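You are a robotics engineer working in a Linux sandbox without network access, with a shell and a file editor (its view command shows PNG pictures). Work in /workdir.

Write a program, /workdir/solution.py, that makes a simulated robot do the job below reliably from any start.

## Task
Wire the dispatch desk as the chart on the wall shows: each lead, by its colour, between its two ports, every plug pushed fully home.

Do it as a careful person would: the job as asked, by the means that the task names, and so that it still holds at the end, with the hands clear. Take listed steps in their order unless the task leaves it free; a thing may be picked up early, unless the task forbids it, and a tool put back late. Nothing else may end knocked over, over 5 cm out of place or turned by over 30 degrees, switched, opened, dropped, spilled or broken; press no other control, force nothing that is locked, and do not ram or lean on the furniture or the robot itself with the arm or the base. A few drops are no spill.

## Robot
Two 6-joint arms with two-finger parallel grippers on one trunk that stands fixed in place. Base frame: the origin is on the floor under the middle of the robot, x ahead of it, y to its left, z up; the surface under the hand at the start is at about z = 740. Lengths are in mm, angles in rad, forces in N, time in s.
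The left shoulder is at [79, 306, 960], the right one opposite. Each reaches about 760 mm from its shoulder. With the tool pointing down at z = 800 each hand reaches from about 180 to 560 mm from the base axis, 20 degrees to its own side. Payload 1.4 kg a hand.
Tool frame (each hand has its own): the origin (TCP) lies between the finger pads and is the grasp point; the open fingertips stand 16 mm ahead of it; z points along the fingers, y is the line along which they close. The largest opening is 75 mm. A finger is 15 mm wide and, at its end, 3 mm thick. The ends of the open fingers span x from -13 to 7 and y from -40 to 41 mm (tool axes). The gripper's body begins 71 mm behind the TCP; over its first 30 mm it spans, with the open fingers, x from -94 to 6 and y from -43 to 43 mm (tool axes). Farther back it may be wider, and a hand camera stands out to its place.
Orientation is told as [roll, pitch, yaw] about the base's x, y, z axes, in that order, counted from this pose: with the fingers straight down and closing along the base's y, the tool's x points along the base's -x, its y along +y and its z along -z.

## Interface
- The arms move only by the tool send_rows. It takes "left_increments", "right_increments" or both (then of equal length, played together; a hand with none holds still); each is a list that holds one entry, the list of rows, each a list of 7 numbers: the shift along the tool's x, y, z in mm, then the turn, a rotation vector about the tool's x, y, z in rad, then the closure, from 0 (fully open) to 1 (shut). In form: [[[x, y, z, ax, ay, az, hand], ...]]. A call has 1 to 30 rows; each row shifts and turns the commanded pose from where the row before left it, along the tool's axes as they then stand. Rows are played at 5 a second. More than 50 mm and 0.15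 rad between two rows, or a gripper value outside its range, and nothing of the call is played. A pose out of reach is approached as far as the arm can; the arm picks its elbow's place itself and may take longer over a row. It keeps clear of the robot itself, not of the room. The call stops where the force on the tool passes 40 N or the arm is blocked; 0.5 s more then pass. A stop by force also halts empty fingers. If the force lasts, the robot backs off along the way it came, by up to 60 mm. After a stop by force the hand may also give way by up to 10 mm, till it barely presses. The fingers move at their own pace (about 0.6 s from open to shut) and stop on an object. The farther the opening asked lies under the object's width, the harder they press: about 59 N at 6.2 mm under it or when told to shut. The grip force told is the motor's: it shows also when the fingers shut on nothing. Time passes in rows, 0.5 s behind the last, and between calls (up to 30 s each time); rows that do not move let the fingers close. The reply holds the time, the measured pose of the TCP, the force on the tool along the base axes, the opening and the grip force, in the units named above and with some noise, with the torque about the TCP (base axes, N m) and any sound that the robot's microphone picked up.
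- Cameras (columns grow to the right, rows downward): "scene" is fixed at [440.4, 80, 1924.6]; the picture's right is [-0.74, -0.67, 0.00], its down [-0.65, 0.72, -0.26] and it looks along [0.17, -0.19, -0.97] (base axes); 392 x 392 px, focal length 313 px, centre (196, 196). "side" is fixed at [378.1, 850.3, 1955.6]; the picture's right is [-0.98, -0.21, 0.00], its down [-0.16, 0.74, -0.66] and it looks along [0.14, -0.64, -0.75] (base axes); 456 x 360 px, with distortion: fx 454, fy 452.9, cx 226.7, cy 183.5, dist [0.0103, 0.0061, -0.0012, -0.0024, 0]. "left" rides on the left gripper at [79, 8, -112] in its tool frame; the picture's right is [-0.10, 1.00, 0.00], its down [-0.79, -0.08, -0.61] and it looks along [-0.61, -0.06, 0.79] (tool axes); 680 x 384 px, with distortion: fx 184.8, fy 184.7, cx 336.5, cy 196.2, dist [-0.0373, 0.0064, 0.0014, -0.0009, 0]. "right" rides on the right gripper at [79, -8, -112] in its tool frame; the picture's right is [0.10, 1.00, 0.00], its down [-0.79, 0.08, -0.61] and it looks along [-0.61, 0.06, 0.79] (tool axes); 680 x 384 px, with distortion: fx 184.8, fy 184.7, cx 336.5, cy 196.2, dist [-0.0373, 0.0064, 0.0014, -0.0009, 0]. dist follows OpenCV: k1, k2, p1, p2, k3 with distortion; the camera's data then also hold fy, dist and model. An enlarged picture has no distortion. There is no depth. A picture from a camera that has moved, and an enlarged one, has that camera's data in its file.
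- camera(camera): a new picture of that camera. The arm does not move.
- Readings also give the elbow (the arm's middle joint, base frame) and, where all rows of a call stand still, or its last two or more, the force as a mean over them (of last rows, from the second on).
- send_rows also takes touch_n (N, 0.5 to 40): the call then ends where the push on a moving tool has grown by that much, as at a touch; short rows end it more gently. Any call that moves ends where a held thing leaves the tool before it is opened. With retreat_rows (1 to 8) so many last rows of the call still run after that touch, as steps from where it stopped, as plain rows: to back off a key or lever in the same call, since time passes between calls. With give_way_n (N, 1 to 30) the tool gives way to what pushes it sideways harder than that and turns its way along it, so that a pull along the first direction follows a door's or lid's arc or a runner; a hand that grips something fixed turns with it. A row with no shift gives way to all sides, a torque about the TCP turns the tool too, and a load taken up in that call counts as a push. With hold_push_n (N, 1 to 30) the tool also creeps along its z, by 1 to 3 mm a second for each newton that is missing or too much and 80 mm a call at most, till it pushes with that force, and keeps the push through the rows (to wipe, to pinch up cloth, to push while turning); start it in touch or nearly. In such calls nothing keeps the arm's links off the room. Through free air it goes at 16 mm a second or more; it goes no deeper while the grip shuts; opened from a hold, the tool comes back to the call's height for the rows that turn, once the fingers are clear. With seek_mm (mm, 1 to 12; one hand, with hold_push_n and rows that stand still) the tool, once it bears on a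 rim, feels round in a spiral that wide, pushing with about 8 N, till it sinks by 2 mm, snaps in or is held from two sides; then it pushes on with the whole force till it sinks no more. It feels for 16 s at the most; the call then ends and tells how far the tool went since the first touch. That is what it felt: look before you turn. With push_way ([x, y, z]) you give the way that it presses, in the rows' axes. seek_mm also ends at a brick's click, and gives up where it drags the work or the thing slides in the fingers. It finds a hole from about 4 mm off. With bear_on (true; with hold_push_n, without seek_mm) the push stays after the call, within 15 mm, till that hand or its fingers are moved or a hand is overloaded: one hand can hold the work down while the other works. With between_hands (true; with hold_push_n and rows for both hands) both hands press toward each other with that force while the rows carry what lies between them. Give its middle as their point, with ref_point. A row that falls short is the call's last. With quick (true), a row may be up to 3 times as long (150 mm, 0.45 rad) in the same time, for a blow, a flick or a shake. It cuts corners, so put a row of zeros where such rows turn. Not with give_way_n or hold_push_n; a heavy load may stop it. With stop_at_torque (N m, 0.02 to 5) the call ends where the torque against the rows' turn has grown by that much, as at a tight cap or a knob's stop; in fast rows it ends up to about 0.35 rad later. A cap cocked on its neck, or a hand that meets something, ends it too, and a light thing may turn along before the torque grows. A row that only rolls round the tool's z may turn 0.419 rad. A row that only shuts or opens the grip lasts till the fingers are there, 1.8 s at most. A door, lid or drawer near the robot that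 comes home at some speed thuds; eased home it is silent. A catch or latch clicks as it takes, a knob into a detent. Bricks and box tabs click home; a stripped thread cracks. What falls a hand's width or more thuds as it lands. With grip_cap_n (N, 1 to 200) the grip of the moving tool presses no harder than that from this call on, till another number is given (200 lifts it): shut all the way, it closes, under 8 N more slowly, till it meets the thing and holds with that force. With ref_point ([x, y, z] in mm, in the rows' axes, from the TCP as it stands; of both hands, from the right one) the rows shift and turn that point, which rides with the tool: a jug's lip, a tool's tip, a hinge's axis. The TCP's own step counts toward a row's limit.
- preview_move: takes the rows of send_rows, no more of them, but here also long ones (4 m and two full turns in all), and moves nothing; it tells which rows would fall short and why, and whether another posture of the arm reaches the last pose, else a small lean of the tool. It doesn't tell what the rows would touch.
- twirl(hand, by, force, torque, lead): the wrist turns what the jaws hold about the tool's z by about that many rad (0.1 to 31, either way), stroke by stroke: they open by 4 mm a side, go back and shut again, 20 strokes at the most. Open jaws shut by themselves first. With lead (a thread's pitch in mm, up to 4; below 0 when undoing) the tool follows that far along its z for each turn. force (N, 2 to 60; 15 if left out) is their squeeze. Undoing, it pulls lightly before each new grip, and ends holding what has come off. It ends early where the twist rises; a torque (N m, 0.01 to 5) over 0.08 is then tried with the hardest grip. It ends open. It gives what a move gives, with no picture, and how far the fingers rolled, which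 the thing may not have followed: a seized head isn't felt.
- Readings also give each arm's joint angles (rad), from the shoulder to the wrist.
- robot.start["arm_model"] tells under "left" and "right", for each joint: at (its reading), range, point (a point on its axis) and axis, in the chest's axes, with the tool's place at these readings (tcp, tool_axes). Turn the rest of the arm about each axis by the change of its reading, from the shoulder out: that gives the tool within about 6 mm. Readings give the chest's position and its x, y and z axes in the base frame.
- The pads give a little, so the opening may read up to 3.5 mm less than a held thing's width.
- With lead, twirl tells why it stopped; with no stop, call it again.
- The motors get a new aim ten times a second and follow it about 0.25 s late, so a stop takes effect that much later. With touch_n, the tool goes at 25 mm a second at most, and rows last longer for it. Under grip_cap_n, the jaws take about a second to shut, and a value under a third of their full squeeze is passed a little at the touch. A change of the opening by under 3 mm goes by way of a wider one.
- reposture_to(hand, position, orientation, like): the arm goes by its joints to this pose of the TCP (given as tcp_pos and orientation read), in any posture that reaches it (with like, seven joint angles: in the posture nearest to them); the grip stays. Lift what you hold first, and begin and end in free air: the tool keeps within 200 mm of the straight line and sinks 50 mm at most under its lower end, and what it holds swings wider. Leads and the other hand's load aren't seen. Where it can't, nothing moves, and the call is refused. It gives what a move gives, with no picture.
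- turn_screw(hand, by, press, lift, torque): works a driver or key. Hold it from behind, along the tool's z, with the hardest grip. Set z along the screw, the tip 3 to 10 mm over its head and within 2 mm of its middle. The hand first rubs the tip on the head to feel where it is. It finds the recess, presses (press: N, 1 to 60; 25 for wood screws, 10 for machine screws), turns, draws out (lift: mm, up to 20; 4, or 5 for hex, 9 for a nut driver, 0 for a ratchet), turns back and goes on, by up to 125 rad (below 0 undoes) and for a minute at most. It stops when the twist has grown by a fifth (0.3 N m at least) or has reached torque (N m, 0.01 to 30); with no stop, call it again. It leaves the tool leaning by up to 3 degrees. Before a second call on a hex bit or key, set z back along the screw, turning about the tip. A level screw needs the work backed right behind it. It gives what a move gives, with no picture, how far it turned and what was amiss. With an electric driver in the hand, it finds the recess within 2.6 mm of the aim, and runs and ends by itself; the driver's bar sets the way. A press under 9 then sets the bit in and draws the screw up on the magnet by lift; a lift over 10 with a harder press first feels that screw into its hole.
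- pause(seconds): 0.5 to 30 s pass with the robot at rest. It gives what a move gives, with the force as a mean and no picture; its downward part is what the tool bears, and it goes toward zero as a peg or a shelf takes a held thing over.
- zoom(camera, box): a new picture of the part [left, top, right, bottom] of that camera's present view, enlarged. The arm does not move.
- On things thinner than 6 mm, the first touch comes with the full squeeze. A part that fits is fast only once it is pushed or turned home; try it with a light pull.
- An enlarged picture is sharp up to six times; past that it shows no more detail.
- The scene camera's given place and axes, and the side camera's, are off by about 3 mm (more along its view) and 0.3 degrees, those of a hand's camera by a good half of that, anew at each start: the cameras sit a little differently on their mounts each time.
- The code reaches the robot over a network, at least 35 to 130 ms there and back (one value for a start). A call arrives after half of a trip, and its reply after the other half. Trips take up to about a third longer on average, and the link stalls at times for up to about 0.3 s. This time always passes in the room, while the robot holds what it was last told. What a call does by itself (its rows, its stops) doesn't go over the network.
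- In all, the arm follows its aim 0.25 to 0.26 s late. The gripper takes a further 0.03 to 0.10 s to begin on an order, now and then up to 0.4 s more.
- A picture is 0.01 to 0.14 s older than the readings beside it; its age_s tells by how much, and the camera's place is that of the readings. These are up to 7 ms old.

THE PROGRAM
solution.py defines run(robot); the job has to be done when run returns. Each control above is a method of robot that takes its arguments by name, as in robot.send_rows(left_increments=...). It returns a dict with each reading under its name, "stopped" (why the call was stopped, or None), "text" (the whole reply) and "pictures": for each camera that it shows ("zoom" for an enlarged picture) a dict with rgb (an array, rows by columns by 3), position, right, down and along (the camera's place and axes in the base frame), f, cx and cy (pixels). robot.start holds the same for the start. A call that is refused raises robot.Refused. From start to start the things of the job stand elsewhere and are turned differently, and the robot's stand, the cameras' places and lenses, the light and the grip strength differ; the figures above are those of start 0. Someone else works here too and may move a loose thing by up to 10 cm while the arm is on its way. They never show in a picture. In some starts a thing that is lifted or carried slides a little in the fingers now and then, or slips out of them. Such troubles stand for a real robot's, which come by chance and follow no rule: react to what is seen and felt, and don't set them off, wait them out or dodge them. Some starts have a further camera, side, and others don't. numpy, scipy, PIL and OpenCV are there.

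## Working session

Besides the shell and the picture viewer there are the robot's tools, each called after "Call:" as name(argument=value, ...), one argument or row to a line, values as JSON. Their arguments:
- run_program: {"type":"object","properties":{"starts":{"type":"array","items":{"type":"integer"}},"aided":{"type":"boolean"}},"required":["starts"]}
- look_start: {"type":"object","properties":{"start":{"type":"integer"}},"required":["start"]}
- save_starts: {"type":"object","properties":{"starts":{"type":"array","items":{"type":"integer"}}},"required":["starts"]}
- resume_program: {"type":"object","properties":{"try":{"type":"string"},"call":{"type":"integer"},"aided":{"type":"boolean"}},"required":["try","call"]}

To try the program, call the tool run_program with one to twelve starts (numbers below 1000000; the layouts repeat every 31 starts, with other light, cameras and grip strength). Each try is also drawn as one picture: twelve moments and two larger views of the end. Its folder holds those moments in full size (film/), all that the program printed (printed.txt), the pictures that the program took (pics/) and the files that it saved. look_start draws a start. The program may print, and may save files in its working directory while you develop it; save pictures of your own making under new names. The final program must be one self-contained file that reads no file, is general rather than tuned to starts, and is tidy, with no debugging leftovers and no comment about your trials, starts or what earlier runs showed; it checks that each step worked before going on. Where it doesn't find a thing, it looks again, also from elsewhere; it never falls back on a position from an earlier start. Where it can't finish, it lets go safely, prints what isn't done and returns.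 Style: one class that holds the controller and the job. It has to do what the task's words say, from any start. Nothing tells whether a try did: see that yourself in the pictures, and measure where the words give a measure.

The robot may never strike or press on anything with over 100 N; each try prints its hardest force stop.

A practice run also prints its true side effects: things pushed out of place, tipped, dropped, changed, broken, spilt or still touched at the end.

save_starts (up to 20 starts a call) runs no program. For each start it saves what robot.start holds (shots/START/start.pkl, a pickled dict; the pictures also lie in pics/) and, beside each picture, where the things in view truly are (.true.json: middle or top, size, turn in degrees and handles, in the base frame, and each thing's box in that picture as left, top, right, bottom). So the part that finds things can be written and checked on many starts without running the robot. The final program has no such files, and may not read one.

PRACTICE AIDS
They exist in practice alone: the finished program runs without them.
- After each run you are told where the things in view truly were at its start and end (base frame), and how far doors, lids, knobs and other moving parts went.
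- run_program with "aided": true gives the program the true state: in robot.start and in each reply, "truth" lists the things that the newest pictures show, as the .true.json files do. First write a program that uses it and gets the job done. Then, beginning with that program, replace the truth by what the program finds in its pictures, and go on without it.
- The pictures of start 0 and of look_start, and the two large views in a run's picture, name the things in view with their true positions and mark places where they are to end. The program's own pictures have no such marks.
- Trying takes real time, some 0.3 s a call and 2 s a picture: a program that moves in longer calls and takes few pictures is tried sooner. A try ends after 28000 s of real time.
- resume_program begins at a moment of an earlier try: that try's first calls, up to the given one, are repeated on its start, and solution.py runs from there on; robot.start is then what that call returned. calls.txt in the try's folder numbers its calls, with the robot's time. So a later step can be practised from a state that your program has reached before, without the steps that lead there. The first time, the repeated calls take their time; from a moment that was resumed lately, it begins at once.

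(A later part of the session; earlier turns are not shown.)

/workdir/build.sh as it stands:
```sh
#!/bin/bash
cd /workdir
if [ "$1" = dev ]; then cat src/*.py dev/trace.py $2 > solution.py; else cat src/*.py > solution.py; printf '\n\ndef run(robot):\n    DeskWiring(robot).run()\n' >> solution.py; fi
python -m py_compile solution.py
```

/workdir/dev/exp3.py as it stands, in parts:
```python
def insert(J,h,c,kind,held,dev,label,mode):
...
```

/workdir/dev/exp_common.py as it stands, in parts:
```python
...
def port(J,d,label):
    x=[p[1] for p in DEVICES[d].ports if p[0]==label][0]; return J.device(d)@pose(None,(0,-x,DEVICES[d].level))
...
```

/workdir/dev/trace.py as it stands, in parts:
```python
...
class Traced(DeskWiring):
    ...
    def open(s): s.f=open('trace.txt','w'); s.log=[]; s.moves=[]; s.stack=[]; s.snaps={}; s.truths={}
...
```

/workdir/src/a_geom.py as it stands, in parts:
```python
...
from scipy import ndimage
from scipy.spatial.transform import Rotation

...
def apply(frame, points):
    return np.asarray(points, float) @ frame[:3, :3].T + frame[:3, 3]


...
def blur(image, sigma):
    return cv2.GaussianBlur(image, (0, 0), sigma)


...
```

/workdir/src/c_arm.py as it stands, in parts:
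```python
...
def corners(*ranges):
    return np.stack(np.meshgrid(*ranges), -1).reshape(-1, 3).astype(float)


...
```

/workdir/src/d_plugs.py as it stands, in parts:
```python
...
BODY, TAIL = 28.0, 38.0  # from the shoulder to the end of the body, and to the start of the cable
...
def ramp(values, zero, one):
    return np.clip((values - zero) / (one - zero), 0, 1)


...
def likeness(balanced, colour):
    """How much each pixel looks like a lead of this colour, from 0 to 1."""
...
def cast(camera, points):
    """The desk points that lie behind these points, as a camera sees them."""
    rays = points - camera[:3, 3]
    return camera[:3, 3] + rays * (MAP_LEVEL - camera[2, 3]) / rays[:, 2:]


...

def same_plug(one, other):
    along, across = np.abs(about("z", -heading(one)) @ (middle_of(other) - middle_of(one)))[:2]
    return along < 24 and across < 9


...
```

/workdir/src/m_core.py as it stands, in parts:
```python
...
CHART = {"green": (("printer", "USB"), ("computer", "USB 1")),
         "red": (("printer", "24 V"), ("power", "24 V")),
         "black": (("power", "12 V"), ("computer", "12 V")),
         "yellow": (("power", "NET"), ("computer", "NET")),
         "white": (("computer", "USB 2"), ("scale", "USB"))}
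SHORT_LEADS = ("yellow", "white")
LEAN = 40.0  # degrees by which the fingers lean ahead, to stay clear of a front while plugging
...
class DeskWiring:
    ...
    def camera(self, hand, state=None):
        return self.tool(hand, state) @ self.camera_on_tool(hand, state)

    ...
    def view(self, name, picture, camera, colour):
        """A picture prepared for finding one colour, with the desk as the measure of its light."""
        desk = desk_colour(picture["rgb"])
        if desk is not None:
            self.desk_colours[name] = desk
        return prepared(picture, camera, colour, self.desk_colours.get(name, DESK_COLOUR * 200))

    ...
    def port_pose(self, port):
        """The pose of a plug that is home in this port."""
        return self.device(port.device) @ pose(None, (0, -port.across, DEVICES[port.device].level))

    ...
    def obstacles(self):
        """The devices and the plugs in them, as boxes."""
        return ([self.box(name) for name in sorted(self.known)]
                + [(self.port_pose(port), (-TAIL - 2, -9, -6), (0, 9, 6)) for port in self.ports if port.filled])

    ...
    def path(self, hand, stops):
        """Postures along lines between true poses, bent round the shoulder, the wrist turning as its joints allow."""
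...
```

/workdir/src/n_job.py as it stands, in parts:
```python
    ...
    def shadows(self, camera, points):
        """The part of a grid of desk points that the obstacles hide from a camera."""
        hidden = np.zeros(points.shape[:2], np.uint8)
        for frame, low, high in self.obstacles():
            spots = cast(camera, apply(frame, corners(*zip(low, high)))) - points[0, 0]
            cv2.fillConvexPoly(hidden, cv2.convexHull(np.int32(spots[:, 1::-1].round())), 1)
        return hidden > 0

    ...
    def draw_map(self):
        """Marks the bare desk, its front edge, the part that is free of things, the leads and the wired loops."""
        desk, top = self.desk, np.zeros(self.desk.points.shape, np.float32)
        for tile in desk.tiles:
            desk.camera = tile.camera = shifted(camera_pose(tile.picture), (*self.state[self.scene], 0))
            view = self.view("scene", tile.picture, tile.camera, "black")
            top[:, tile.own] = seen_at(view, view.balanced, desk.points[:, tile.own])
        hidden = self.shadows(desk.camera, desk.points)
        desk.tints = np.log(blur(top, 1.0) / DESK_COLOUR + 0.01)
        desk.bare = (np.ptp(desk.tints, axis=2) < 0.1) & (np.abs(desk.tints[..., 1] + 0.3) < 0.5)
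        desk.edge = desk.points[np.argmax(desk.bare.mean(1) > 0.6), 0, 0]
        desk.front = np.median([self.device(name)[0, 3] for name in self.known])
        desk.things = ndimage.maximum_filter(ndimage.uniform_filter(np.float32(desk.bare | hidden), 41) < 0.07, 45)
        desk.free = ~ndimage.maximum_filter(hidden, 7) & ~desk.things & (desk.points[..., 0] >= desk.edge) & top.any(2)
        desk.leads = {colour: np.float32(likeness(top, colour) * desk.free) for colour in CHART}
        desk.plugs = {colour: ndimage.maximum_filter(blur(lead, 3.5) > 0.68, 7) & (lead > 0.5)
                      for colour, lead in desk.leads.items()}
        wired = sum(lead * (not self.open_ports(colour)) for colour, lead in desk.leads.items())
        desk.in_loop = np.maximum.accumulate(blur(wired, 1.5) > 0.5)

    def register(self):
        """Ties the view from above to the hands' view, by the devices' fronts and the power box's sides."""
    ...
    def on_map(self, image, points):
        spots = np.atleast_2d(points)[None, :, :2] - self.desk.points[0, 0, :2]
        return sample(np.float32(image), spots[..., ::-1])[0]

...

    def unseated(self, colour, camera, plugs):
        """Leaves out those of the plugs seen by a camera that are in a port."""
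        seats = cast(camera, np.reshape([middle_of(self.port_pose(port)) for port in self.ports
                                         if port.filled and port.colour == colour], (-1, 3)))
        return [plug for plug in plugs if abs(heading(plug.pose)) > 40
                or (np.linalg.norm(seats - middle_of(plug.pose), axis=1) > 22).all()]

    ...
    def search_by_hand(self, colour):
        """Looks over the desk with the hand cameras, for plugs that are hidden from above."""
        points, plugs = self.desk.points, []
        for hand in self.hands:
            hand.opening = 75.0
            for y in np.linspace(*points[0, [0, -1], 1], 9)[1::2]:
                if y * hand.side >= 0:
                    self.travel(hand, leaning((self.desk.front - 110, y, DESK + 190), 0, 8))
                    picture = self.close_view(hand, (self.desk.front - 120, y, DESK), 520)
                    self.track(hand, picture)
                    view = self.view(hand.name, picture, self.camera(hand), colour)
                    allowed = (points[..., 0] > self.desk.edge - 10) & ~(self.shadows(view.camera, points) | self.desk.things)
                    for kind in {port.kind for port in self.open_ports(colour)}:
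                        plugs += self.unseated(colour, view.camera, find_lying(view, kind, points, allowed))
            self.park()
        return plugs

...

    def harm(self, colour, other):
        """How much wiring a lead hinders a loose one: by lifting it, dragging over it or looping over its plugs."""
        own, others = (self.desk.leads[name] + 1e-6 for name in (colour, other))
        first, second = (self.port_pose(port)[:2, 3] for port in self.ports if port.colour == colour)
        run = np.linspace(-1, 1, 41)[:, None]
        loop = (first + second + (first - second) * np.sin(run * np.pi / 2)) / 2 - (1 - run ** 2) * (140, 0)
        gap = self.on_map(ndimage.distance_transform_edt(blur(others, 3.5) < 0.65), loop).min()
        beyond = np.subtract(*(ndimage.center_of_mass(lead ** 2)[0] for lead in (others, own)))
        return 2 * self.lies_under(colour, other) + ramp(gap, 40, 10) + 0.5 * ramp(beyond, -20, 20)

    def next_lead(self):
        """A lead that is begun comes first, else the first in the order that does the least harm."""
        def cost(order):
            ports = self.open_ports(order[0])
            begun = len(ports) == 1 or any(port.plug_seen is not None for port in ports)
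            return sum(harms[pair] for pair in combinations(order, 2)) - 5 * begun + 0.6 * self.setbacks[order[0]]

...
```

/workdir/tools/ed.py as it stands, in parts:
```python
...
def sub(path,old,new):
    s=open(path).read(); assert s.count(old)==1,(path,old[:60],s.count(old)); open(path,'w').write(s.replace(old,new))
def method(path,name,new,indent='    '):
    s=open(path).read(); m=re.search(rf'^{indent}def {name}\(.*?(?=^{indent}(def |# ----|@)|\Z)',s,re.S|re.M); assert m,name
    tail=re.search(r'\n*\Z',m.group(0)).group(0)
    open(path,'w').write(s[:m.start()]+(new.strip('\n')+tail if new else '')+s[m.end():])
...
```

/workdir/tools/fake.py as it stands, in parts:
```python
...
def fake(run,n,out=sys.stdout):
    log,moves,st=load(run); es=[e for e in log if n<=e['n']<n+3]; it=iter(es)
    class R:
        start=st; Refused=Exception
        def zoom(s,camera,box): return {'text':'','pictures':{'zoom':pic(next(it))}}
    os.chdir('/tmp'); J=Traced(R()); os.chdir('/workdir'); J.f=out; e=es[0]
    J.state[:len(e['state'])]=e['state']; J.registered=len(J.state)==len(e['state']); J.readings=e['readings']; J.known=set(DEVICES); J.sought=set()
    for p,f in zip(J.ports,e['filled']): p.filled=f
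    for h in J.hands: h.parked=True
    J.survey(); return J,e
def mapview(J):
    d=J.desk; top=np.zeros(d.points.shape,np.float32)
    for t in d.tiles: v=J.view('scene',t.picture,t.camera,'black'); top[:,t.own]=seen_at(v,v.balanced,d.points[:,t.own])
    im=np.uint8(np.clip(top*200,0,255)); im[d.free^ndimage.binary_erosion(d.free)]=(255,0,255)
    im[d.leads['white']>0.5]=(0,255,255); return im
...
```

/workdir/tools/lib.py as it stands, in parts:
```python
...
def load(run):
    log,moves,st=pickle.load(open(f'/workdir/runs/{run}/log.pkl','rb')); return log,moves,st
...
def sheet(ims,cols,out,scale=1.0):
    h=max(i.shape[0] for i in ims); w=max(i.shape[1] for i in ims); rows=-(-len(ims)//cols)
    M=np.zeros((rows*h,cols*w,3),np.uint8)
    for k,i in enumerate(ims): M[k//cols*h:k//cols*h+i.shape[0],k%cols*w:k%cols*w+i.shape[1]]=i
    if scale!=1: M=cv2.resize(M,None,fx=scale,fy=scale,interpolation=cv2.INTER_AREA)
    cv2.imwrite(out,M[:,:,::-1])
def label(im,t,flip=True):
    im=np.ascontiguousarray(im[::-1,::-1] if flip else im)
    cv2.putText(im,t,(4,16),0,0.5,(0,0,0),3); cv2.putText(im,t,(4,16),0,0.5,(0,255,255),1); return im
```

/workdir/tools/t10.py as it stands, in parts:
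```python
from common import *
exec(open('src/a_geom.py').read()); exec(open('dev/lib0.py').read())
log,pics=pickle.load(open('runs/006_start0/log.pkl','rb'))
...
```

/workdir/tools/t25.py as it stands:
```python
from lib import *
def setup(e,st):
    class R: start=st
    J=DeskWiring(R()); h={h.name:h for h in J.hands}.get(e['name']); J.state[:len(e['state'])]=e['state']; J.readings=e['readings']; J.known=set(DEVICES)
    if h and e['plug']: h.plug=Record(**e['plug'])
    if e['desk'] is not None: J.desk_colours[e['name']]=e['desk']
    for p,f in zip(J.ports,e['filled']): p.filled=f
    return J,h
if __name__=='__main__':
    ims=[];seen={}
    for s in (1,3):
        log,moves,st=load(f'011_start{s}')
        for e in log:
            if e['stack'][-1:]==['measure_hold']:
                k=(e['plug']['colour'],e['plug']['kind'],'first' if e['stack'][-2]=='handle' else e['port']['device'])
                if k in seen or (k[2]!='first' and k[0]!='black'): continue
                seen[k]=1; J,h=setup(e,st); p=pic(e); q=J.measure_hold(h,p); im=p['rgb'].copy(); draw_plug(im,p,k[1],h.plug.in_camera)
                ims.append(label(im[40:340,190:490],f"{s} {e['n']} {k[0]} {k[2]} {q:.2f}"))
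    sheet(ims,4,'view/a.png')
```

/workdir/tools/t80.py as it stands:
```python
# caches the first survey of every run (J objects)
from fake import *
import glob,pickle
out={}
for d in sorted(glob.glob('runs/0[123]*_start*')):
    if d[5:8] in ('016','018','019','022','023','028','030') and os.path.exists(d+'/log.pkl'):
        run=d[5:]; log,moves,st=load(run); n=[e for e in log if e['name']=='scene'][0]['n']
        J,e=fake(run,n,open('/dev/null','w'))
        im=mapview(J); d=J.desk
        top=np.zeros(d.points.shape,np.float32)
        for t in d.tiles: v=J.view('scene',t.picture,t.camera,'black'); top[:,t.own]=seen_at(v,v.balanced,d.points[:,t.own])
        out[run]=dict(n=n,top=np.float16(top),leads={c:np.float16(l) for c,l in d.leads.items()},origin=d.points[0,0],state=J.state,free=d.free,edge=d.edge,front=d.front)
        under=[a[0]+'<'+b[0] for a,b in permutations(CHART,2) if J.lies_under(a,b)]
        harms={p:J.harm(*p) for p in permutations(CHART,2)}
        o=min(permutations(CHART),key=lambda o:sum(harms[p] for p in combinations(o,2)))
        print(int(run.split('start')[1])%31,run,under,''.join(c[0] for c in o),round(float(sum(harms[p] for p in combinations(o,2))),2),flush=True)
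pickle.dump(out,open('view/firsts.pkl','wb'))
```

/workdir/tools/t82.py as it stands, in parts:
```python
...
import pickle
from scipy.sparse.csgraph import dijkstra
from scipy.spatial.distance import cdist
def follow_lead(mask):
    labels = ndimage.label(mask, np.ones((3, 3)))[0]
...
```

View /workdir/view/b.png

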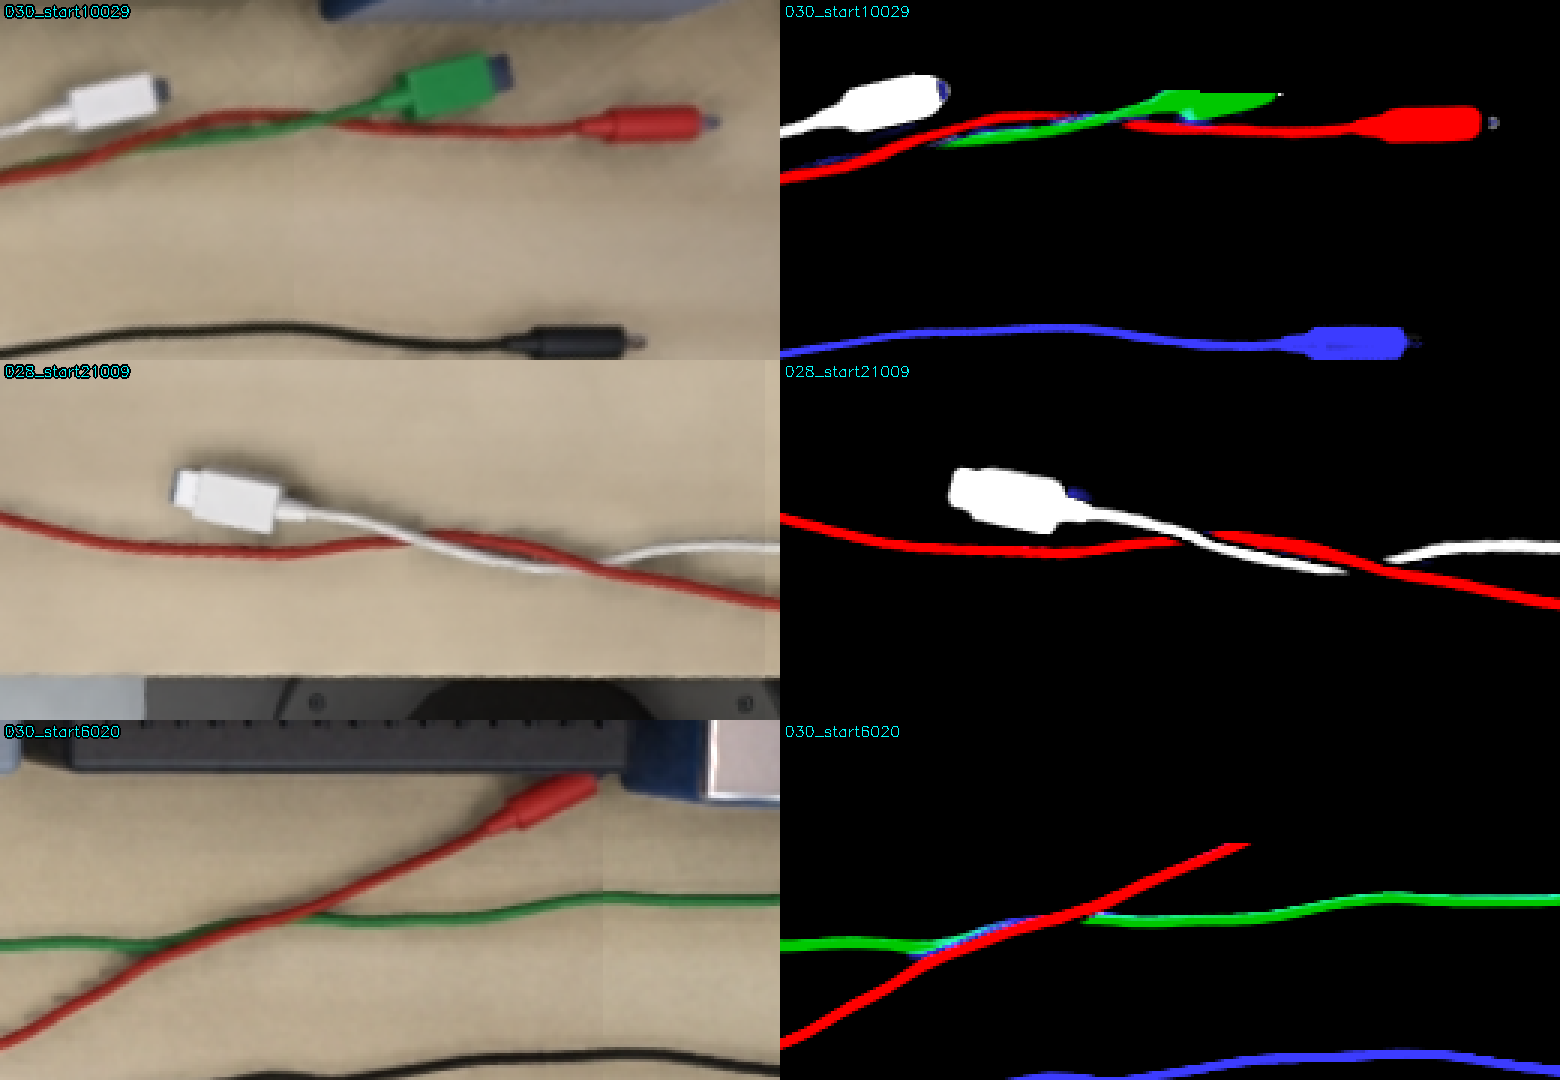

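View /workdir/view/a.png

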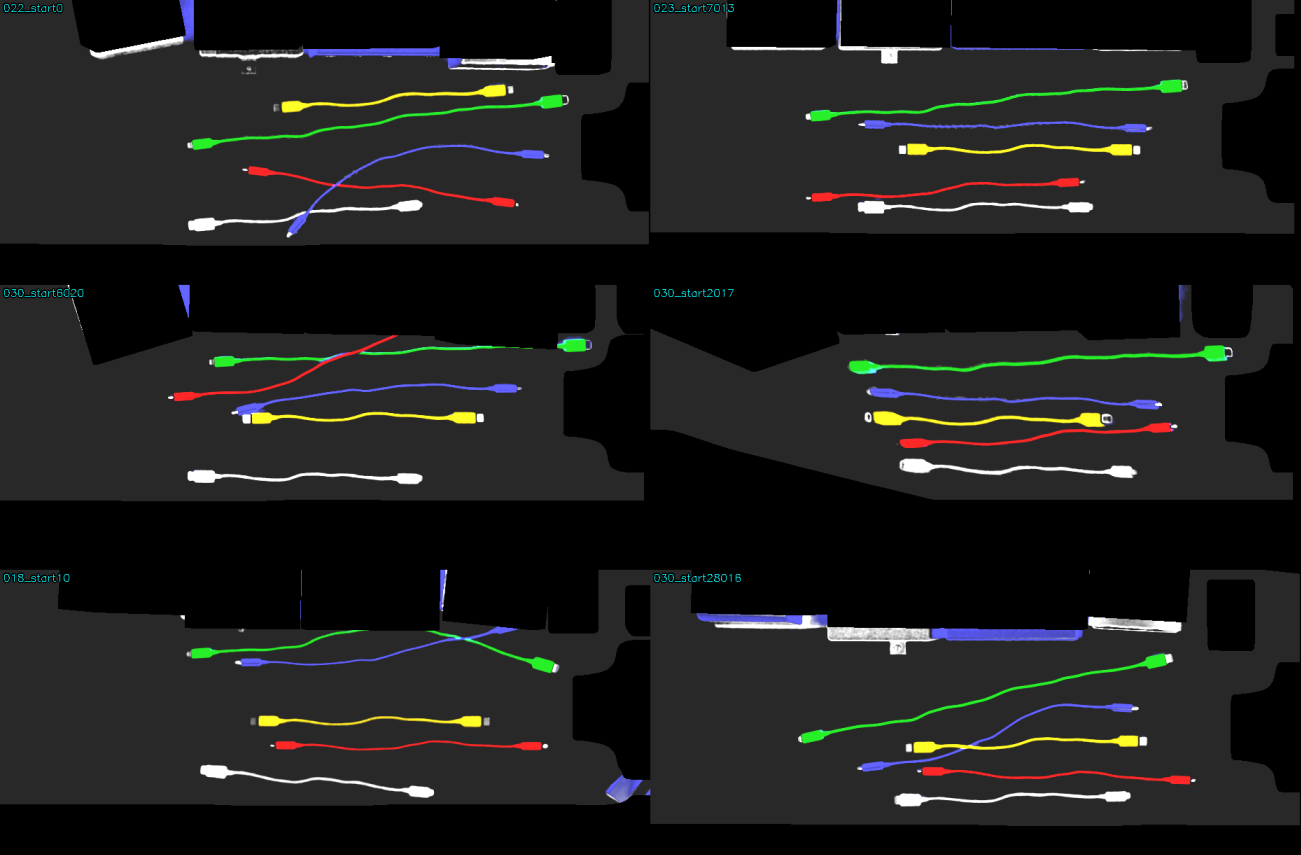

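```bash
cd /workdir && sed -i "s/J.registered=len(J.state)==len(e\['state'\]);/J.registered=bool(J.state[J.scene].any()); n_=len(e['doubt']); J.doubt[:n_,:n_]=e['doubt']; J.doubt+=np.diag(np.diag(J.doubt))*1e-4;/" tools/fake.py && python3 tools/t80.py | sort -n | awk '{print}' | grep -E "^(0|4|6|9|13|14|16|23|26|27) " && python3 tools/t82.py 0.3 1
```

```text
0 022_start0 ['r<b', 'w<b'] ygbrw 0.71
0 028_start22010 ['r<b', 'w<b'] ygbrw 0.87
4 016_start4 ['b<w', 'w<r', 'w<y'] ywbrg 5.6
4 023_start4003 ['b<w', 'w<r', 'w<y'] ywbrg 5.61
4 028_start19007 ['b<w', 'w<r', 'w<y'] ywbrg 5.6
4 030_start19007 ['b<w', 'w<r', 'w<y'] ywbrg 5.59
4 030_start4003 ['b<w', 'w<r', 'w<y'] ywbrg 5.6
6 016_start6 ['g<r'] rygwb 4.33
6 023_start6020 ['g<r'] rywgb 4.93
6 030_start6020 ['g<r'] rywgb 4.92
9 018_start9 ['r<b', 'r<y', 'b<y'] ybgrw 2.63
9 023_start12037 ['r<b', 'r<y', 'b<g', 'b<r', 'b<y'] ygbrw 6.0
9 028_start23011 ['r<b', 'r<y', 'b<y'] ybgrw 4.78
9 030_start12037 ['r<b', 'r<y', 'b<g', 'b<r', 'b<y'] ygbrw 6.0
13 019_start13 ['g<b'] bywgr 4.35
13 023_start8011 ['g<b', 'b<g'] ywgbr 5.29
13 028_start20008 ['g<b'] bygwr 3.92
14 019_start14 ['g<b', 'r<b', 'y<b', 'w<b'] bygrw 3.2
14 023_start9035 ['g<b', 'r<b', 'y<b', 'w<b'] bygrw 3.02
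14 030_start27015 ['g<b', 'b<g', 'y<b', 'w<b'] bygrw 4.2
14 030_start9035 ['g<b', 'r<b', 'y<b', 'w<b'] bygrw 2.99
16 019_start16 ['g<r', 'r<g', 'r<b', 'b<g', 'b<r'] rygbw 8.9
16 023_start10029 ['g<r', 'r<g', 'r<b'] brygw 8.43
16 030_start10029 ['g<r', 'r<g', 'r<b'] brywg 8.54
23 022_start23 ['b<y'] ybgrw 2.18
23 030_start28016 ['b<y'] ygbwr 2.2
26 022_start26 [] rybgw 3.5
26 028_start18006 [] rybwg 4.98
26 030_start18006 [] rybwg 4.91
27 022_start27 [] ybrgw 0.21
27 030_start25013 ['b<g', 'w<g'] yrgbw 1.99
0 0 g539 r388 r<b9/7 b616 b<y0/293 y324 w582 w<b9/7 w<g0r0b0y0/208
0 22010 g541 r391 r<b9/6 b615 b<y0/297 y325 w340 w<b9/7
1 1024 g536 r386 r<w9/16 b451 b<g0/155 y324 w409 w<g0r0/228
2 2017 g364 g</101 r393 b476 b</116 b</53 b</104 y334 w342
2 2017 g544 r392 b582 b<g0/138 y334 w341
3 3010 g538 r388 b596 b<g1/146 y323 w340
4 4 g539 r387 b519 b<w9/7 b</71 y325 y<r0w7/74 w342 w<r9/12
4 4003 g538 r385 b525 b<w9/6 b</74 y323 y<r0w8/76 w341 w<r9y1/11
4 19007 g538 r387 b525 b<w9/5 b</69 y325 y<r0b0w8/75 w340 w<r9/12
4 19007 g538 r387 b525 b<w9/6 b</69 y323 y<r0w9/76 w340 w<r9/10
4 4003 g538 r385 b527 b<w9/6 b</73 y324 y<r0w8/75 w342 w<r9/10
5 5 g536 r387 b406 y324 w570 w<b0y1/224
5 5027 g539 r389 b604 b<g0/130 y326 w607 w<b0/225
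5 26014 g541 r390 b428 b<g1/119 y327 w576 w<g0b0y1/223
6 6 g532 g<r7/60 r382 b603 b<g1r0/186 y321 w336
6 6020 g535 g<r9b4/34 r382 b598 b<g1r1/170 y324 w338
6 6020 g535 g<r9b5/34 r383 b714 b<g1r1/168 b<g0/86 y324 w338
7 7 g534 r383 b662 b<g0/204 y323 w673 w</272
7 7013 g538 r385 b578 b<g0w0/120 y325 w338
8 8 g535 g<b9/7 r386 b451 b<g0/135 y324 w340
8 11013 g536 g<b9/13 r387 b407 y323 w679 w<g1/293
8 16004 g535 g<b9/8 r384 b532 b<w1/72 y321 w338
9 9 g535 r386 r<y9/16 r<b9/10 b584 b<y9/11 b<g1/132 y324 w338
9 12037 g538 r389 r<y9/14 r<b9/7 b587 b<y9/10 b<g1/129 y325 w338
9 23011 g535 r385 r<y9/13 r<b9/9 b406 b<y9/10 y322 w601 w<g0r0b0y1/232
9 12037 g538 r389 r<y9/15 r<b9/10 b581 b<y9/10 b<g1/132 y325 w339
10 10 g534 g<b9/9 r384 b742 b<g1/258 b<g1/79 y322 w340
11 11 g539 r390 r<w9/24 b689 b</274 y324 w337 w<r9/26
12 12 g538 g<y9/32 r385 b578 b<g1y1/136 y325 w338
12 13001 g534 g<b1y9/22 r384 b562 b<g1y1/135 y322 w338
13 13 g534 g<b9/7 r385 b583 b</138 y323 w336
13 8011 g536 g<b9/8 r386 b409 y325 w340
13 20008 g534 g<b9/7 r383 b326 b<g0/110 y320 w525 w<g0b0y0/177
14 14 g537 g<b9/7 g<b9/5 r386 r<b9/5 b591 b</173 y323 y<b9/6 w338 w<b9/6
14 9035 g540 g<b9/8 g<b9/8 r387 r<b9/5 b374 b</203 b</157 y324 y<b9/6 w339 w<b9/6
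14 27015 g537 g<b9/9 g<b9/5 r386 r<b9/6 b411 y331 y<b9/9 w337 w<b9/8
14 9035 g539 g<b9/8 g<b9/6 r387 r<b9/7 b585 b</181 y324 y<b9/5 w338 w<b9/6
15 15 g536 r387 b406 y324 w337
16 16 g539 g<r9b3w0/25 g<r9b5/73 r388 r<g9b4y2/17 b417 y324 w566 w<g7r4b2/50 w<g0/176
16 10029 g535 g<r9b1/29 g<r9b2/83 r384 r<g9b8/21 b406 y322 w561 w<g8r2/49 w<g0/176
16 10029 g534 g<r9b4/134 r385 r<g9b8/22 b408 y322 w560 w<g7r3/48 w<g1/173
17 17 g533 r383 b556 b</84 y322 w336
17 17005 g535 r385 b559 b</90 y324 w337
18 18 g536 r387 b406 y324 w341
18 24012 g540 r388 b407 y324 w342
19 19 g536 r387 b426 b<g0/136 y324 w337
20 20 g537 g<b5y9/11 g<b9/5 r383 b483 b</110 y324 w548 w<g0r0/213
21 21 g533 r383 r<w9/16 b750 b<g0/311 b<g9/14 y321 w728 w<g1b1/304
21 14002 g530 r381 r<w9/17 b890 b</361 b<g9/17 b<g1/141 y319 w702 w<g1b0/319
22 22 g542 g<y9/10 g<b9/10 r391 r<w9/15 b488 b</57 y325 w337 w<r9/12
22 21009 g539 g<b4y9/9 g<b9/9 r388 r<w9/13 b407 y323 w340 w<r9/16
23 23 g535 r382 b379 b<g0/166 y322 w336
23 28016 g541 r387 b407 b<y9/10 y324 w339
24 24 g538 r387 b561 b<g1w0/121 y324 w402 w<g0b1y0/212 w</18
25 25 g534 r385 b603 b<r0/262 y324 y<r9/9 w340
26 26 g538 r387 b610 b</174 y325 w335
26 18006 g536 r385 b375 b<g0/142 y324 w339
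26 18006 g538 r384 b375 b<g0/144 y324 w338
27 27 g538 r386 b609 b</148 y325 w337
27 25013 g537 r386 b608 b</157 y324 w339
28 28 g534 r384 b419 y321 w334
29 29 g539 g<b9/13 r388 b406 y325 w745 w<r0b0/327
30 30 g537 r385 b585 b<w0/140 y323 w338
30 15003 g535 r381 b585 b<w0/145 y321 w335
```

```bash
cd /workdir && cp -r src old/src030 && cat tools/ed.py && python3 - <<'E'
exec(open('tools/ed.py').read())
sub('src/a_geom.py','from scipy.spatial.transform import Rotation','from scipy.sparse.csgraph import dijkstra\nfrom scipy.spatial.distance import cdist\nfrom scipy.spatial.transform import Rotation')
sub(D,'def same_plug(one, other):','''def follow_lead(own, passable, inland):
    """The pixels along a lead in a map from end to end, and the steps between them at which it is hidden.

    It is followed from its piece that lies most out in the open, as `inland` tells.
    """
    labels = ndimage.label(own, np.ones((3, 3)))[0]
    long = [index + 1 for index, box in enumerate(ndimage.find_objects(labels)) if max(labels[box].shape) > 22]
    pixels = np.argwhere(np.isin(labels, long))
    pixels = pixels[::len(pixels) // 700 + 1]
    if not long:
        return pixels, []
    pieces, steps = labels[tuple(pixels.T)], cdist(pixels, pixels)
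    bridged = np.all([passable[tuple(np.int32(part * pixels + (1 - part) * pixels[:, None]).T)]
                      for part in (0.2, 0.4, 0.6, 0.8)], axis=0)
    costs = (steps + 2 * np.maximum(0, steps - 5)) * ((steps < 12) | (bridged & (steps < 150)))
    course = [np.argmax(pieces == np.bincount(pieces, inland[tuple(pixels.T)]).argmax())]
    for _ in range(2):
        far, before = dijkstra(costs, indices=course[0], return_predecessors=True)
        course = [np.argmax(np.where(np.isinf(far), -1, far))]
    while before[course[-1]] >= 0:
        course.append(before[course[-1]])
    return pixels[course], np.flatnonzero(np.diff(pieces[course]))


def same_plug(one, other):''')
sub(M,'SHORT_LEADS = ("yellow", "white")','CABLES = {"green": 460, "red": 310, "black": 330, "yellow": 250, "white": 250}  # mm between the plugs\nSHORT_LEADS = ("yellow", "white")')
method(N,'shadows','''    def shadows(self, camera, points, boxes):
        """The part of a grid of desk points that some boxes hide from a camera."""
        hidden = np.zeros(points.shape[:2], np.uint8)
        for frame, low, high in boxes:
            spots = cast(camera, apply(frame, corners(*zip(low, high)))) - points[0, 0]
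            cv2.fillConvexPoly(hidden, cv2.convexHull(np.int32(spots[:, 1::-1].round())), 1)
        return hidden > 0
''')
sub(N,'hidden = self.shadows(desk.camera, desk.points)','hidden = self.shadows(desk.camera, desk.points, map(self.box, self.known))')
sub(N,'''        desk.free = ~ndimage.maximum_filter(hidden, 7) & ~desk.things & (desk.points[..., 0] >= desk.edge) & top.any(2)
        desk.leads = {colour: np.float32(likeness(top, colour) * desk.free) for colour in CHART}
''','''        desk.shown = ~ndimage.maximum_filter(hidden, 7) & ~desk.things & (desk.points[..., 0] >= desk.edge) & top.any(2)
        desk.free = desk.shown & ~ndimage.maximum_filter(self.shadows(desk.camera, desk.points, self.obstacles()), 7)
        desk.leads = {colour: np.float32(likeness(top, colour) * desk.shown) for colour in CHART}
''')
sub(N,'''                    allowed = (points[..., 0] > self.desk.edge - 10) & ~(self.shadows(view.camera, points) | self.desk.things)
''','''                    hidden = self.shadows(view.camera, points, self.obstacles())
                    allowed = (points[..., 0] > self.desk.edge - 10) & ~(hidden | self.desk.things)
''')
sub(N,'    def unseated(self, colour, camera, plugs):','''    def trace(self, colour):
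        """A lead's course over the desk, and the places along it where it runs under others, with their colours."""
        desk, own = self.desk, self.desk.leads[colour]
        inland = np.minimum(ndimage.distance_transform_edt(desk.shown), 40) - 5
        covers = {name: ndimage.maximum_filter(lead > 0.4, 5) for name, lead in desk.leads.items()}
        pixels, gaps = follow_lead((own > 0.4) & (own > np.max(list(desk.leads.values()), 0) - 0.3) & (inland > 0),
                                   ndimage.maximum_filter(np.any(list(covers.values()), 0), 7), inland)
        course, under = desk.points[tuple(pixels.T)], []
        for gap in gaps:
            line = tuple(np.int32(np.linspace(pixels[gap], pixels[gap + 1], 21)[2:-2].T.round()))
            shares = {name: covers[name][line].mean() for name in CHART if name != colour}
            other = max(shares, key=lambda name: shares[name] + desk.leads[name][line].mean())
            if shares[other] > 0.6:
                under.append((course[gap:gap + 2].mean(0), other))
        return Record(colour=colour, course=course, under=under)

    def unseated(self, colour, camera, plugs):''')
E
./build.sh dev; cat > tools/t83.py <<'E'
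# trace on first surveys
from fake import *
import pickle
D=pickle.load(open('view/firsts.pkl','rb'))
for run,d in sorted(D.items(),key=lambda kv:int(kv[0].split('start')[1])%31):
    J,e=fake(run,d['n'],open('/dev/null','w')); t=time.time(); T={c:J.trace(c) for c in CHART}
    L={c:np.linalg.norm(np.diff(t_.course,axis=0),axis=1).sum()-CABLES[c]-76 for c,t_ in T.items()}
    extra=''
    if hasattr(J,'loop'):
        harms={(a,b):J.harm(T[a],T[b]) for a,b in permutations(CHART,2)}
        o=min(permutations(CHART),key=lambda o:sum(harms[p] for p in combinations(o,2)))
        extra='| '+''.join(c[0] for c in o)+' '+' '.join(f"{a[0]}{b[0]}{harms[a,b]:.1f}" for a,b in combinations(o,2) if harms[a,b]>0.55)
    print(int(run.split('start')[1])%31,run[9:],' '.join(f"{c[0]}<{o[0]}" for c in T for p,o in T[c].under),' '.join(f"{c[0]}{l:+.0f}" for c,l in L.items() if abs(l)>20),extra,flush=True)
print(time.time()-t)
E
python3 tools/t83.py
```

```text
import re
def sub(path,old,new):
    s=open(path).read(); assert s.count(old)==1,(path,old[:60],s.count(old)); open(path,'w').write(s.replace(old,new))
def method(path,name,new,indent='    '):
    s=open(path).read(); m=re.search(rf'^{indent}def {name}\(.*?(?=^{indent}(def |# ----|@)|\Z)',s,re.S|re.M); assert m,name
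    tail=re.search(r'\n*\Z',m.group(0)).group(0)
    open(path,'w').write(s[:m.start()]+(new.strip('\n')+tail if new else '')+s[m.end():])
M,N,D='src/m_core.py','src/n_job.py','src/d_plugs.py'
0 0 r<b w<b  
0 22010 r<b w<b  
1 1024 r<w  
2 2017  g-429 b-179 
2 2017  g+38 
3 3010   
4 4 b<w y<w w<r  
4 4003 b<w y<w w<r  
4 19007 b<w y<w w<r  
4 19007 b<w y<w w<r  
4 4003 b<w y<w w<r  
5 5   
5 5027   
5 26014   
6 6 g<r  
6 6020 g<r b+75 
6 6020 g<r b+77 
7 7   
7 7013   
8 8 g<b  
8 11013 g<b  
8 16004 g<b  
9 9 r<y r<b b<y  
9 12037 r<y r<b b<y  
9 23011 r<y r<b b<y b+31 
9 12037 r<y r<b b<y  
10 10 g<b  
11 11 r<w w<r  
12 12 g<y  
12 13001 g<y  
13 13 g<b  
13 8011 g<b  
13 20008 g<b  
14 14 g<b g<b r<b y<b w<b  
14 9035 g<b g<b r<b y<b w<b  
14 27015 g<b g<b r<b y<b w<b  
14 9035 g<b g<b r<b y<b w<b  
15 15   
16 16 g<r g<r r<g b<r w<g b+253 
16 10029 g<r g<r r<g w<g b+143 
16 10029 g<r g<r r<g w<g b+135 
17 17   
17 17005   
18 18   
18 24012   
19 19   
20 20 g<b g<y b+69 
21 21 r<w b<g  
21 14002 r<w b<g  
22 22 g<b g<y r<w w<r  
22 21009 g<b g<y r<w w<r  
23 23 b<y  
23 28016 b<y  
24 24 w<r  
25 25 y<r  
26 26   
26 18006   
26 18006   
27 27   
27 25013   
28 28   
29 29 g<b  
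30 30   
30 15003   
0.32950425148010254
```

```bash
cd /workdir && python3 - <<'E'
import sys; sys.path.insert(0,'tools')
from fake import *
import pickle
D=pickle.load(open('view/firsts.pkl','rb'))
for run in ('030_start6020','019_start16','030_start10029','022_start20','028_start23011','030_start9035','018_start10','030_start27015','019_start14'):
    d=D[run]; L={c:np.float32(l) for c,l in d['leads'].items()}; own=L['black']; rest=np.max([l for c,l in L.items() if c!='black'],0)
    inland=ndimage.distance_transform_edt(d['free'])>5
    lab,n=ndimage.label((own>0.4)&(own>rest-0.3)&inland,np.ones((3,3)))
    print(run,[(max(lab[b].shape),int((lab==i+1).sum()),round(float(own[lab==i+1].mean()),2),round(float((own-rest)[lab==i+1].mean()),2)) for i,b in enumerate(ndimage.find_objects(lab)) if max(lab[b].shape)>22])
E
```

```text
030_start6020 [(402, 2023, 0.93, 0.92), (40, 90, 0.74, 0.46), (36, 86, 0.59, 0.27)]
019_start16 [(416, 1823, 0.91, 0.91), (58, 104, 0.61, 0.33), (23, 34, 0.61, 0.38)]
030_start10029 [(406, 1728, 0.91, 0.91), (41, 71, 0.57, 0.33)]
022_start20 [(23, 30, 0.76, 0.15), (396, 2010, 0.92, 0.91)]
028_start23011 [(76, 524, 0.87, 0.84), (316, 1293, 0.9, 0.89), (24, 37, 0.47, 0.47)]
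030_start9035 [(330, 1885, 0.87, 0.84)]
018_start10 [(44, 531, 0.58, 0.48), (396, 1695, 0.89, 0.87)]
030_start27015 [(335, 2459, 0.9, 0.86), (24, 286, 0.85, 0.84)]
019_start14 [(329, 1894, 0.85, 0.82)]
```

```bash
cd /workdir && python3 - <<'E'
exec(open('tools/ed.py').read())
method(D,'follow_lead','''def lead_pieces(own, rest):
    """Numbers the pieces of a lead in its map, leaving out specks and what has more of the other colours."""
    labels = ndimage.label((own > 0.4) & (own > rest - 0.3), np.ones((3, 3)))[0]
    kept = [label for label, box in enumerate(ndimage.find_objects(labels), 1)
            if max(labels[box].shape) > 22 and (own[box] - rest[box])[labels[box] == label].mean() > 0.55]
    return labels * np.isin(labels, kept)


def follow_lead(labels, passable, inland):
    """The pixels along a lead's pieces from end to end, and the steps between them at which it is hidden.

    It is followed from the piece that lies most out in the open, as `inland` tells.
    """
    pixels = np.argwhere(labels)
    pixels = pixels[::len(pixels) // 700 + 1]
    pieces, steps = labels[tuple(pixels.T)], cdist(pixels, pixels)
    bridged = np.all([passable[tuple(np.int32(part * pixels + (1 - part) * pixels[:, None]).T)]
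                      for part in (0.2, 0.4, 0.6, 0.8)], axis=0)
    costs = (steps + 2 * np.maximum(0, steps - 5)) * ((steps < 12) | (bridged & (steps < 150)))
    course = [np.argmax(pieces == np.bincount(pieces, inland[tuple(pixels.T)]).argmax())]
    for _ in range(2):
        far, before = dijkstra(costs, indices=course[0], return_predecessors=True)
        course = [np.argmax(np.where(np.isinf(far), -1, far))]
    while before[course[-1]] >= 0:
        course.append(before[course[-1]])
    return pixels[course], np.flatnonzero(np.diff(pieces[course]))
''','')
method(N,'trace','''    def trace_leads(self):
        """Each lead's course over the desk, and the places where it runs under others, with their colours."""
        desk, traces = self.desk, {}
        inland = np.minimum(ndimage.distance_transform_edt(desk.shown), 40) - 5
        pieces = {colour: lead_pieces(lead * (inland > 0), np.minimum(sum(desk.leads.values()) - lead, 1))
                  for colour, lead in desk.leads.items()}
        gaps = {colour: ndimage.distance_transform_edt(labels == 0) for colour, labels in pieces.items() if labels.any()}
        for colour in gaps:
            pixels, hidden = follow_lead(pieces[colour], np.min(list(gaps.values()), 0) < 6, inland)
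            traces[colour] = Record(course=desk.points[tuple(pixels.T)], under=[])
            for step in hidden:
                line = np.linspace(*traces[colour].course[step:step + 2], 21)[2:-2]
                gap, other = min((np.mean(self.on_map(gaps[name], line)) + 99 * (name == colour), name) for name in gaps)
                if gap < 3:
                    traces[colour].under.append((line.mean(0), other))
        return traces
''')
sub(N,'''        desk.in_loop = np.maximum.accumulate(blur(wired, 1.5) > 0.5)
''','''        desk.in_loop = np.maximum.accumulate(blur(wired, 1.5) > 0.5)
        desk.traces = self.trace_leads()
''')
method(N,'lies_under','''    def sockets(self, colour):
        return np.array([self.port_pose(port)[:3, 3] for port in self.ports if port.colour == colour])

    def too_far_aside(self, colour, places):
        """Whether a lead that is held down at these places would not reach both of its ports."""
        return np.abs(places[..., 1:2] - self.sockets(colour)[:, 1]).sum(-1) > CABLES[colour] - 60

    def loop(self, colour):
        """About where a lead will lie once it is plugged in."""
        (first, second), run = self.sockets(colour)[:, :2], np.linspace(-1, 1, 81)[:, None]
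        depth = TAIL + 0.43 * np.sqrt(max(CABLES[colour] ** 2 - np.sum((first - second) ** 2), 0))
        return (first + second + (first - second) * np.sin(run * np.pi / 2)) / 2 - (1 - np.abs(run) ** 2.3) * (depth, 0)
''')
method(N,'harm','''    def harm(self, colour, other):
        """How much wiring a lead hinders a loose one: by lifting it, dragging over it or looping over it."""
        if not {colour, other} <= self.desk.traces.keys():
            return 0.0
        own, course, loop = self.desk.traces[colour], self.desk.traces[other].course, self.loop(colour)
        plugs = course[cdist(course, course[[0, -1]]).min(1) < BODY]
        snared = [cv2.pointPolygonTest(np.float32(loop), tuple(place[:2]), True)
                  for place in course[self.too_far_aside(other, course)]]
        return (2.5 * any(name == other for _, name in own.under) + ramp(cdist(plugs[:, :2], loop).min(), 35, 10)
                + ramp(max(snared, default=-99), -20, 10) + 0.5 * ramp(np.mean(course[:, 0]) - np.mean(own.course[:, 0]), -20, 20))
''')
sub(N,'''            return sum(harms[pair] for pair in combinations(order, 2)) - 5 * begun + 0.6 * self.setbacks[order[0]]''',
'''            return (sum(harms[pair] for pair in combinations(order, 2)) - 5 * begun
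                    + 0.6 * max(0, self.setbacks[order[0]] - 2))''')
E
./build.sh dev; cat > tools/t83.py <<'E'
# trace on first surveys
from fake import *
import pickle
D=pickle.load(open('view/firsts.pkl','rb')); seen={}
for run,d in sorted(D.items(),key=lambda kv:int(kv[0].split('start')[1])%31):
    J,e=fake(run,d['n'],open('/dev/null','w')); t=time.time(); T=J.desk.traces
    L={c:np.linalg.norm(np.diff(t_.course,axis=0),axis=1).sum()-CABLES[c]-76 for c,t_ in T.items()}
    harms={(a,b):J.harm(a,b) for a,b in permutations(CHART,2)}
    o=min(permutations(CHART),key=lambda o:sum(harms[p] for p in combinations(o,2)))
    extra='| '+''.join(c[0] for c in o)+' '+' '.join(f"{a[0]}{b[0]}{harms[a,b]:.1f}" for a,b in combinations(o,2) if harms[a,b]>0.55)
    print(int(run.split('start')[1])%31,run[9:],' '.join(f"{c[0]}<{o[0]}" for c in T for p,o in T[c].under),' '.join(f"{c[0]}{l:+.0f}" for c,l in L.items() if abs(l)>20),extra,flush=True)
print(time.time()-t)
E
python3 tools/t83.py
```

```text
0 0 r<b w<b  | ygbrw gr1.0 br1.1
0 22010 r<b w<b  | ygbrw gr1.1 br1.3
1 1024 r<w  | ygbwr 
2 2017  g-429 b-179 | gybrw gy1.1 gb1.0 gr1.3
2 2017  g+38 | ygbrw gr1.4 br0.6
3 3010   | ygbrw 
4 4 y<w w<r  | brwyg br1.0 bw0.8 by1.0 rw2.4 wy1.8
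4 4003 y<w w<r  | brwyg br1.0 bw0.8 by1.0 rw2.5 wy1.7
4 19007 y<w w<r  | brwyg br1.0 bw0.8 by1.0 rw2.4 wy1.6
4 19007 y<w w<r  | brwyg br1.0 bw0.8 by1.0 rw2.4 wy1.6
4 4003 y<w w<r  | brwyg br1.0 bw0.8 by1.0 rw2.4 wy1.7
5 5   | ygbrw gr1.0
5 5027   | ygbrw 
5 26014   | ygbrw gr0.8
6 6 g<r  | rgybw rg1.2 yb0.9
6 6020 g<r  | rgybw rg1.1 yb0.7
6 6020 g<r  | rgybw rg1.1 yb0.7
7 7   | ygbrw 
7 7013   | ygbrw 
8 8 g<b  | bygrw br1.2 gr0.6
8 11013 g<b  | bygrw br0.8
8 16004 g<b  | bygrw br1.3 gr0.7
9 9 r<y r<b b<y  | ygbrw yr2.2 gr1.0 br1.0
9 12037 r<y r<b b<y  | ygbrw yr2.2 gr1.0 br1.0
9 23011 r<y r<b b<y  | ygbrw yr2.2 gr1.0 br1.0
9 12037 r<y r<b b<y  | ygbrw yr2.2 gr1.0 br1.0
10 10 g<b  | bygrw by1.0 br0.9
11 11 r<w w<r  | ybgwr wr2.8
12 12 g<y  | ygbwr 
12 13001 g<y  | ygbwr 
13 13 g<b  | bygrw by1.0 bg1.5
13 8011 g<b  | bygrw by1.0 bg1.5
13 20008 g<b  | bygrw by1.0 bg1.5
14 14 g<b g<b r<b y<b w<b  | bygrw by1.1 br0.6
14 9035 g<b g<b r<b y<b w<b  | bygrw by1.1
14 27015 g<b g<b r<b y<b w<b  | bygrw by1.2
14 9035 g<b g<b r<b y<b w<b  | bygrw by1.1
15 15   | ygbrw gb1.0 gr1.4 br0.6
16 16 g<r r<g w<g  | rygwb rg2.5 rw2.0 yw1.5 gw2.2 wb1.2
16 10029 g<r r<g w<g  | rygbw rg2.5 rw2.0 yw1.5 gw2.2 bw1.5
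16 10029 g<r r<g w<g  | rygbw rg2.5 rw2.0 yw1.5 gw2.2 bw1.5
17 17   | ybrgw 
17 17005   | ybrgw 
18 18   | ygbrw 
18 24012   | ygbrw 
19 19   | ygbrw gr0.7
20 20 g<b g<y  | ybgrw 
21 21 r<w b<g  | ygbwr gb2.1
21 14002 r<w b<g  | ygbwr gb2.1
22 22 g<b g<y r<w w<r  | ybgwr wr2.7
22 21009 g<b g<y r<w w<r  | ybgwr wr2.7
23 23 b<y  | ygbrw 
23 28016 b<y  | ygbrw 
24 24 w<r  | ybgrw 
25 25 y<r  | rygwb 
26 26   | rybgw rb2.0 rg1.0
26 18006   | brgyw br1.5 by1.0 rg1.0
26 18006   | brgyw br1.5 by1.0 rg1.0
27 27   | ybrgw 
27 25013   | ybrgw 
28 28   | bygrw by1.0
29 29 g<b  | ybgrw bg0.9
30 30   | bygrw by1.0
30 15003   | bygrw by1.0
0.0069272518157958984
```

```bash
cd /workdir && cat > tools/t84.py <<'E'
from fake import *
ims=[];R={c:[] for c in CHART}
for d in sorted(glob.glob('runs/028_start*')+glob.glob('runs/022_start*')):
    run=d[5:]; log,moves,st=load(run); n=[e for e in log if e['name']=='scene'][-3]['n']
    J,e=fake(run,n,open('/dev/null','w')); im=mapview(J); o=J.desk.points[0,0,:2]
    for c in CHART:
        lp=J.loop(c); co=J.desk.traces[c].course; R[c].append(round(co[:,0].min()-lp[:,0].min()))
        cv2.polylines(im,[np.int32((lp-o)[:,::-1])],False,(0,0,255),1)
    ims.append(label(im,run))
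for c in R: print(c,sorted(R[c]))
sheet(ims[::2],3,'view/a.png',0.55)
E
python3 tools/t84.py
```

```text
green [16, 16, 20, 20, 20, 21, 21, 21, 22, 22, 23, 25, 26, 26, 27, 29, 30, 31, 33, 35, 36, 38, 38, 51]
red [-2, -1, -1, -1, 1, 1, 2, 2, 2, 3, 3, 3, 4, 5, 6, 6, 7, 7, 8, 8, 9, 13, 28, 72]
black [2, 3, 3, 4, 6, 6, 6, 7, 7, 7, 7, 7, 8, 8, 9, 10, 11, 11, 12, 13, 14, 18, 56, 61]
yellow [-4, -1, 1, 2, 2, 2, 2, 2, 3, 3, 3, 3, 3, 4, 5, 5, 5, 5, 5, 5, 7, 11, 15, 28]
white [2, 2, 3, 3, 4, 4, 4, 4, 5, 5, 5, 5, 6, 6, 7, 7, 7, 9, 10, 10, 11, 11, 11, 12]
```

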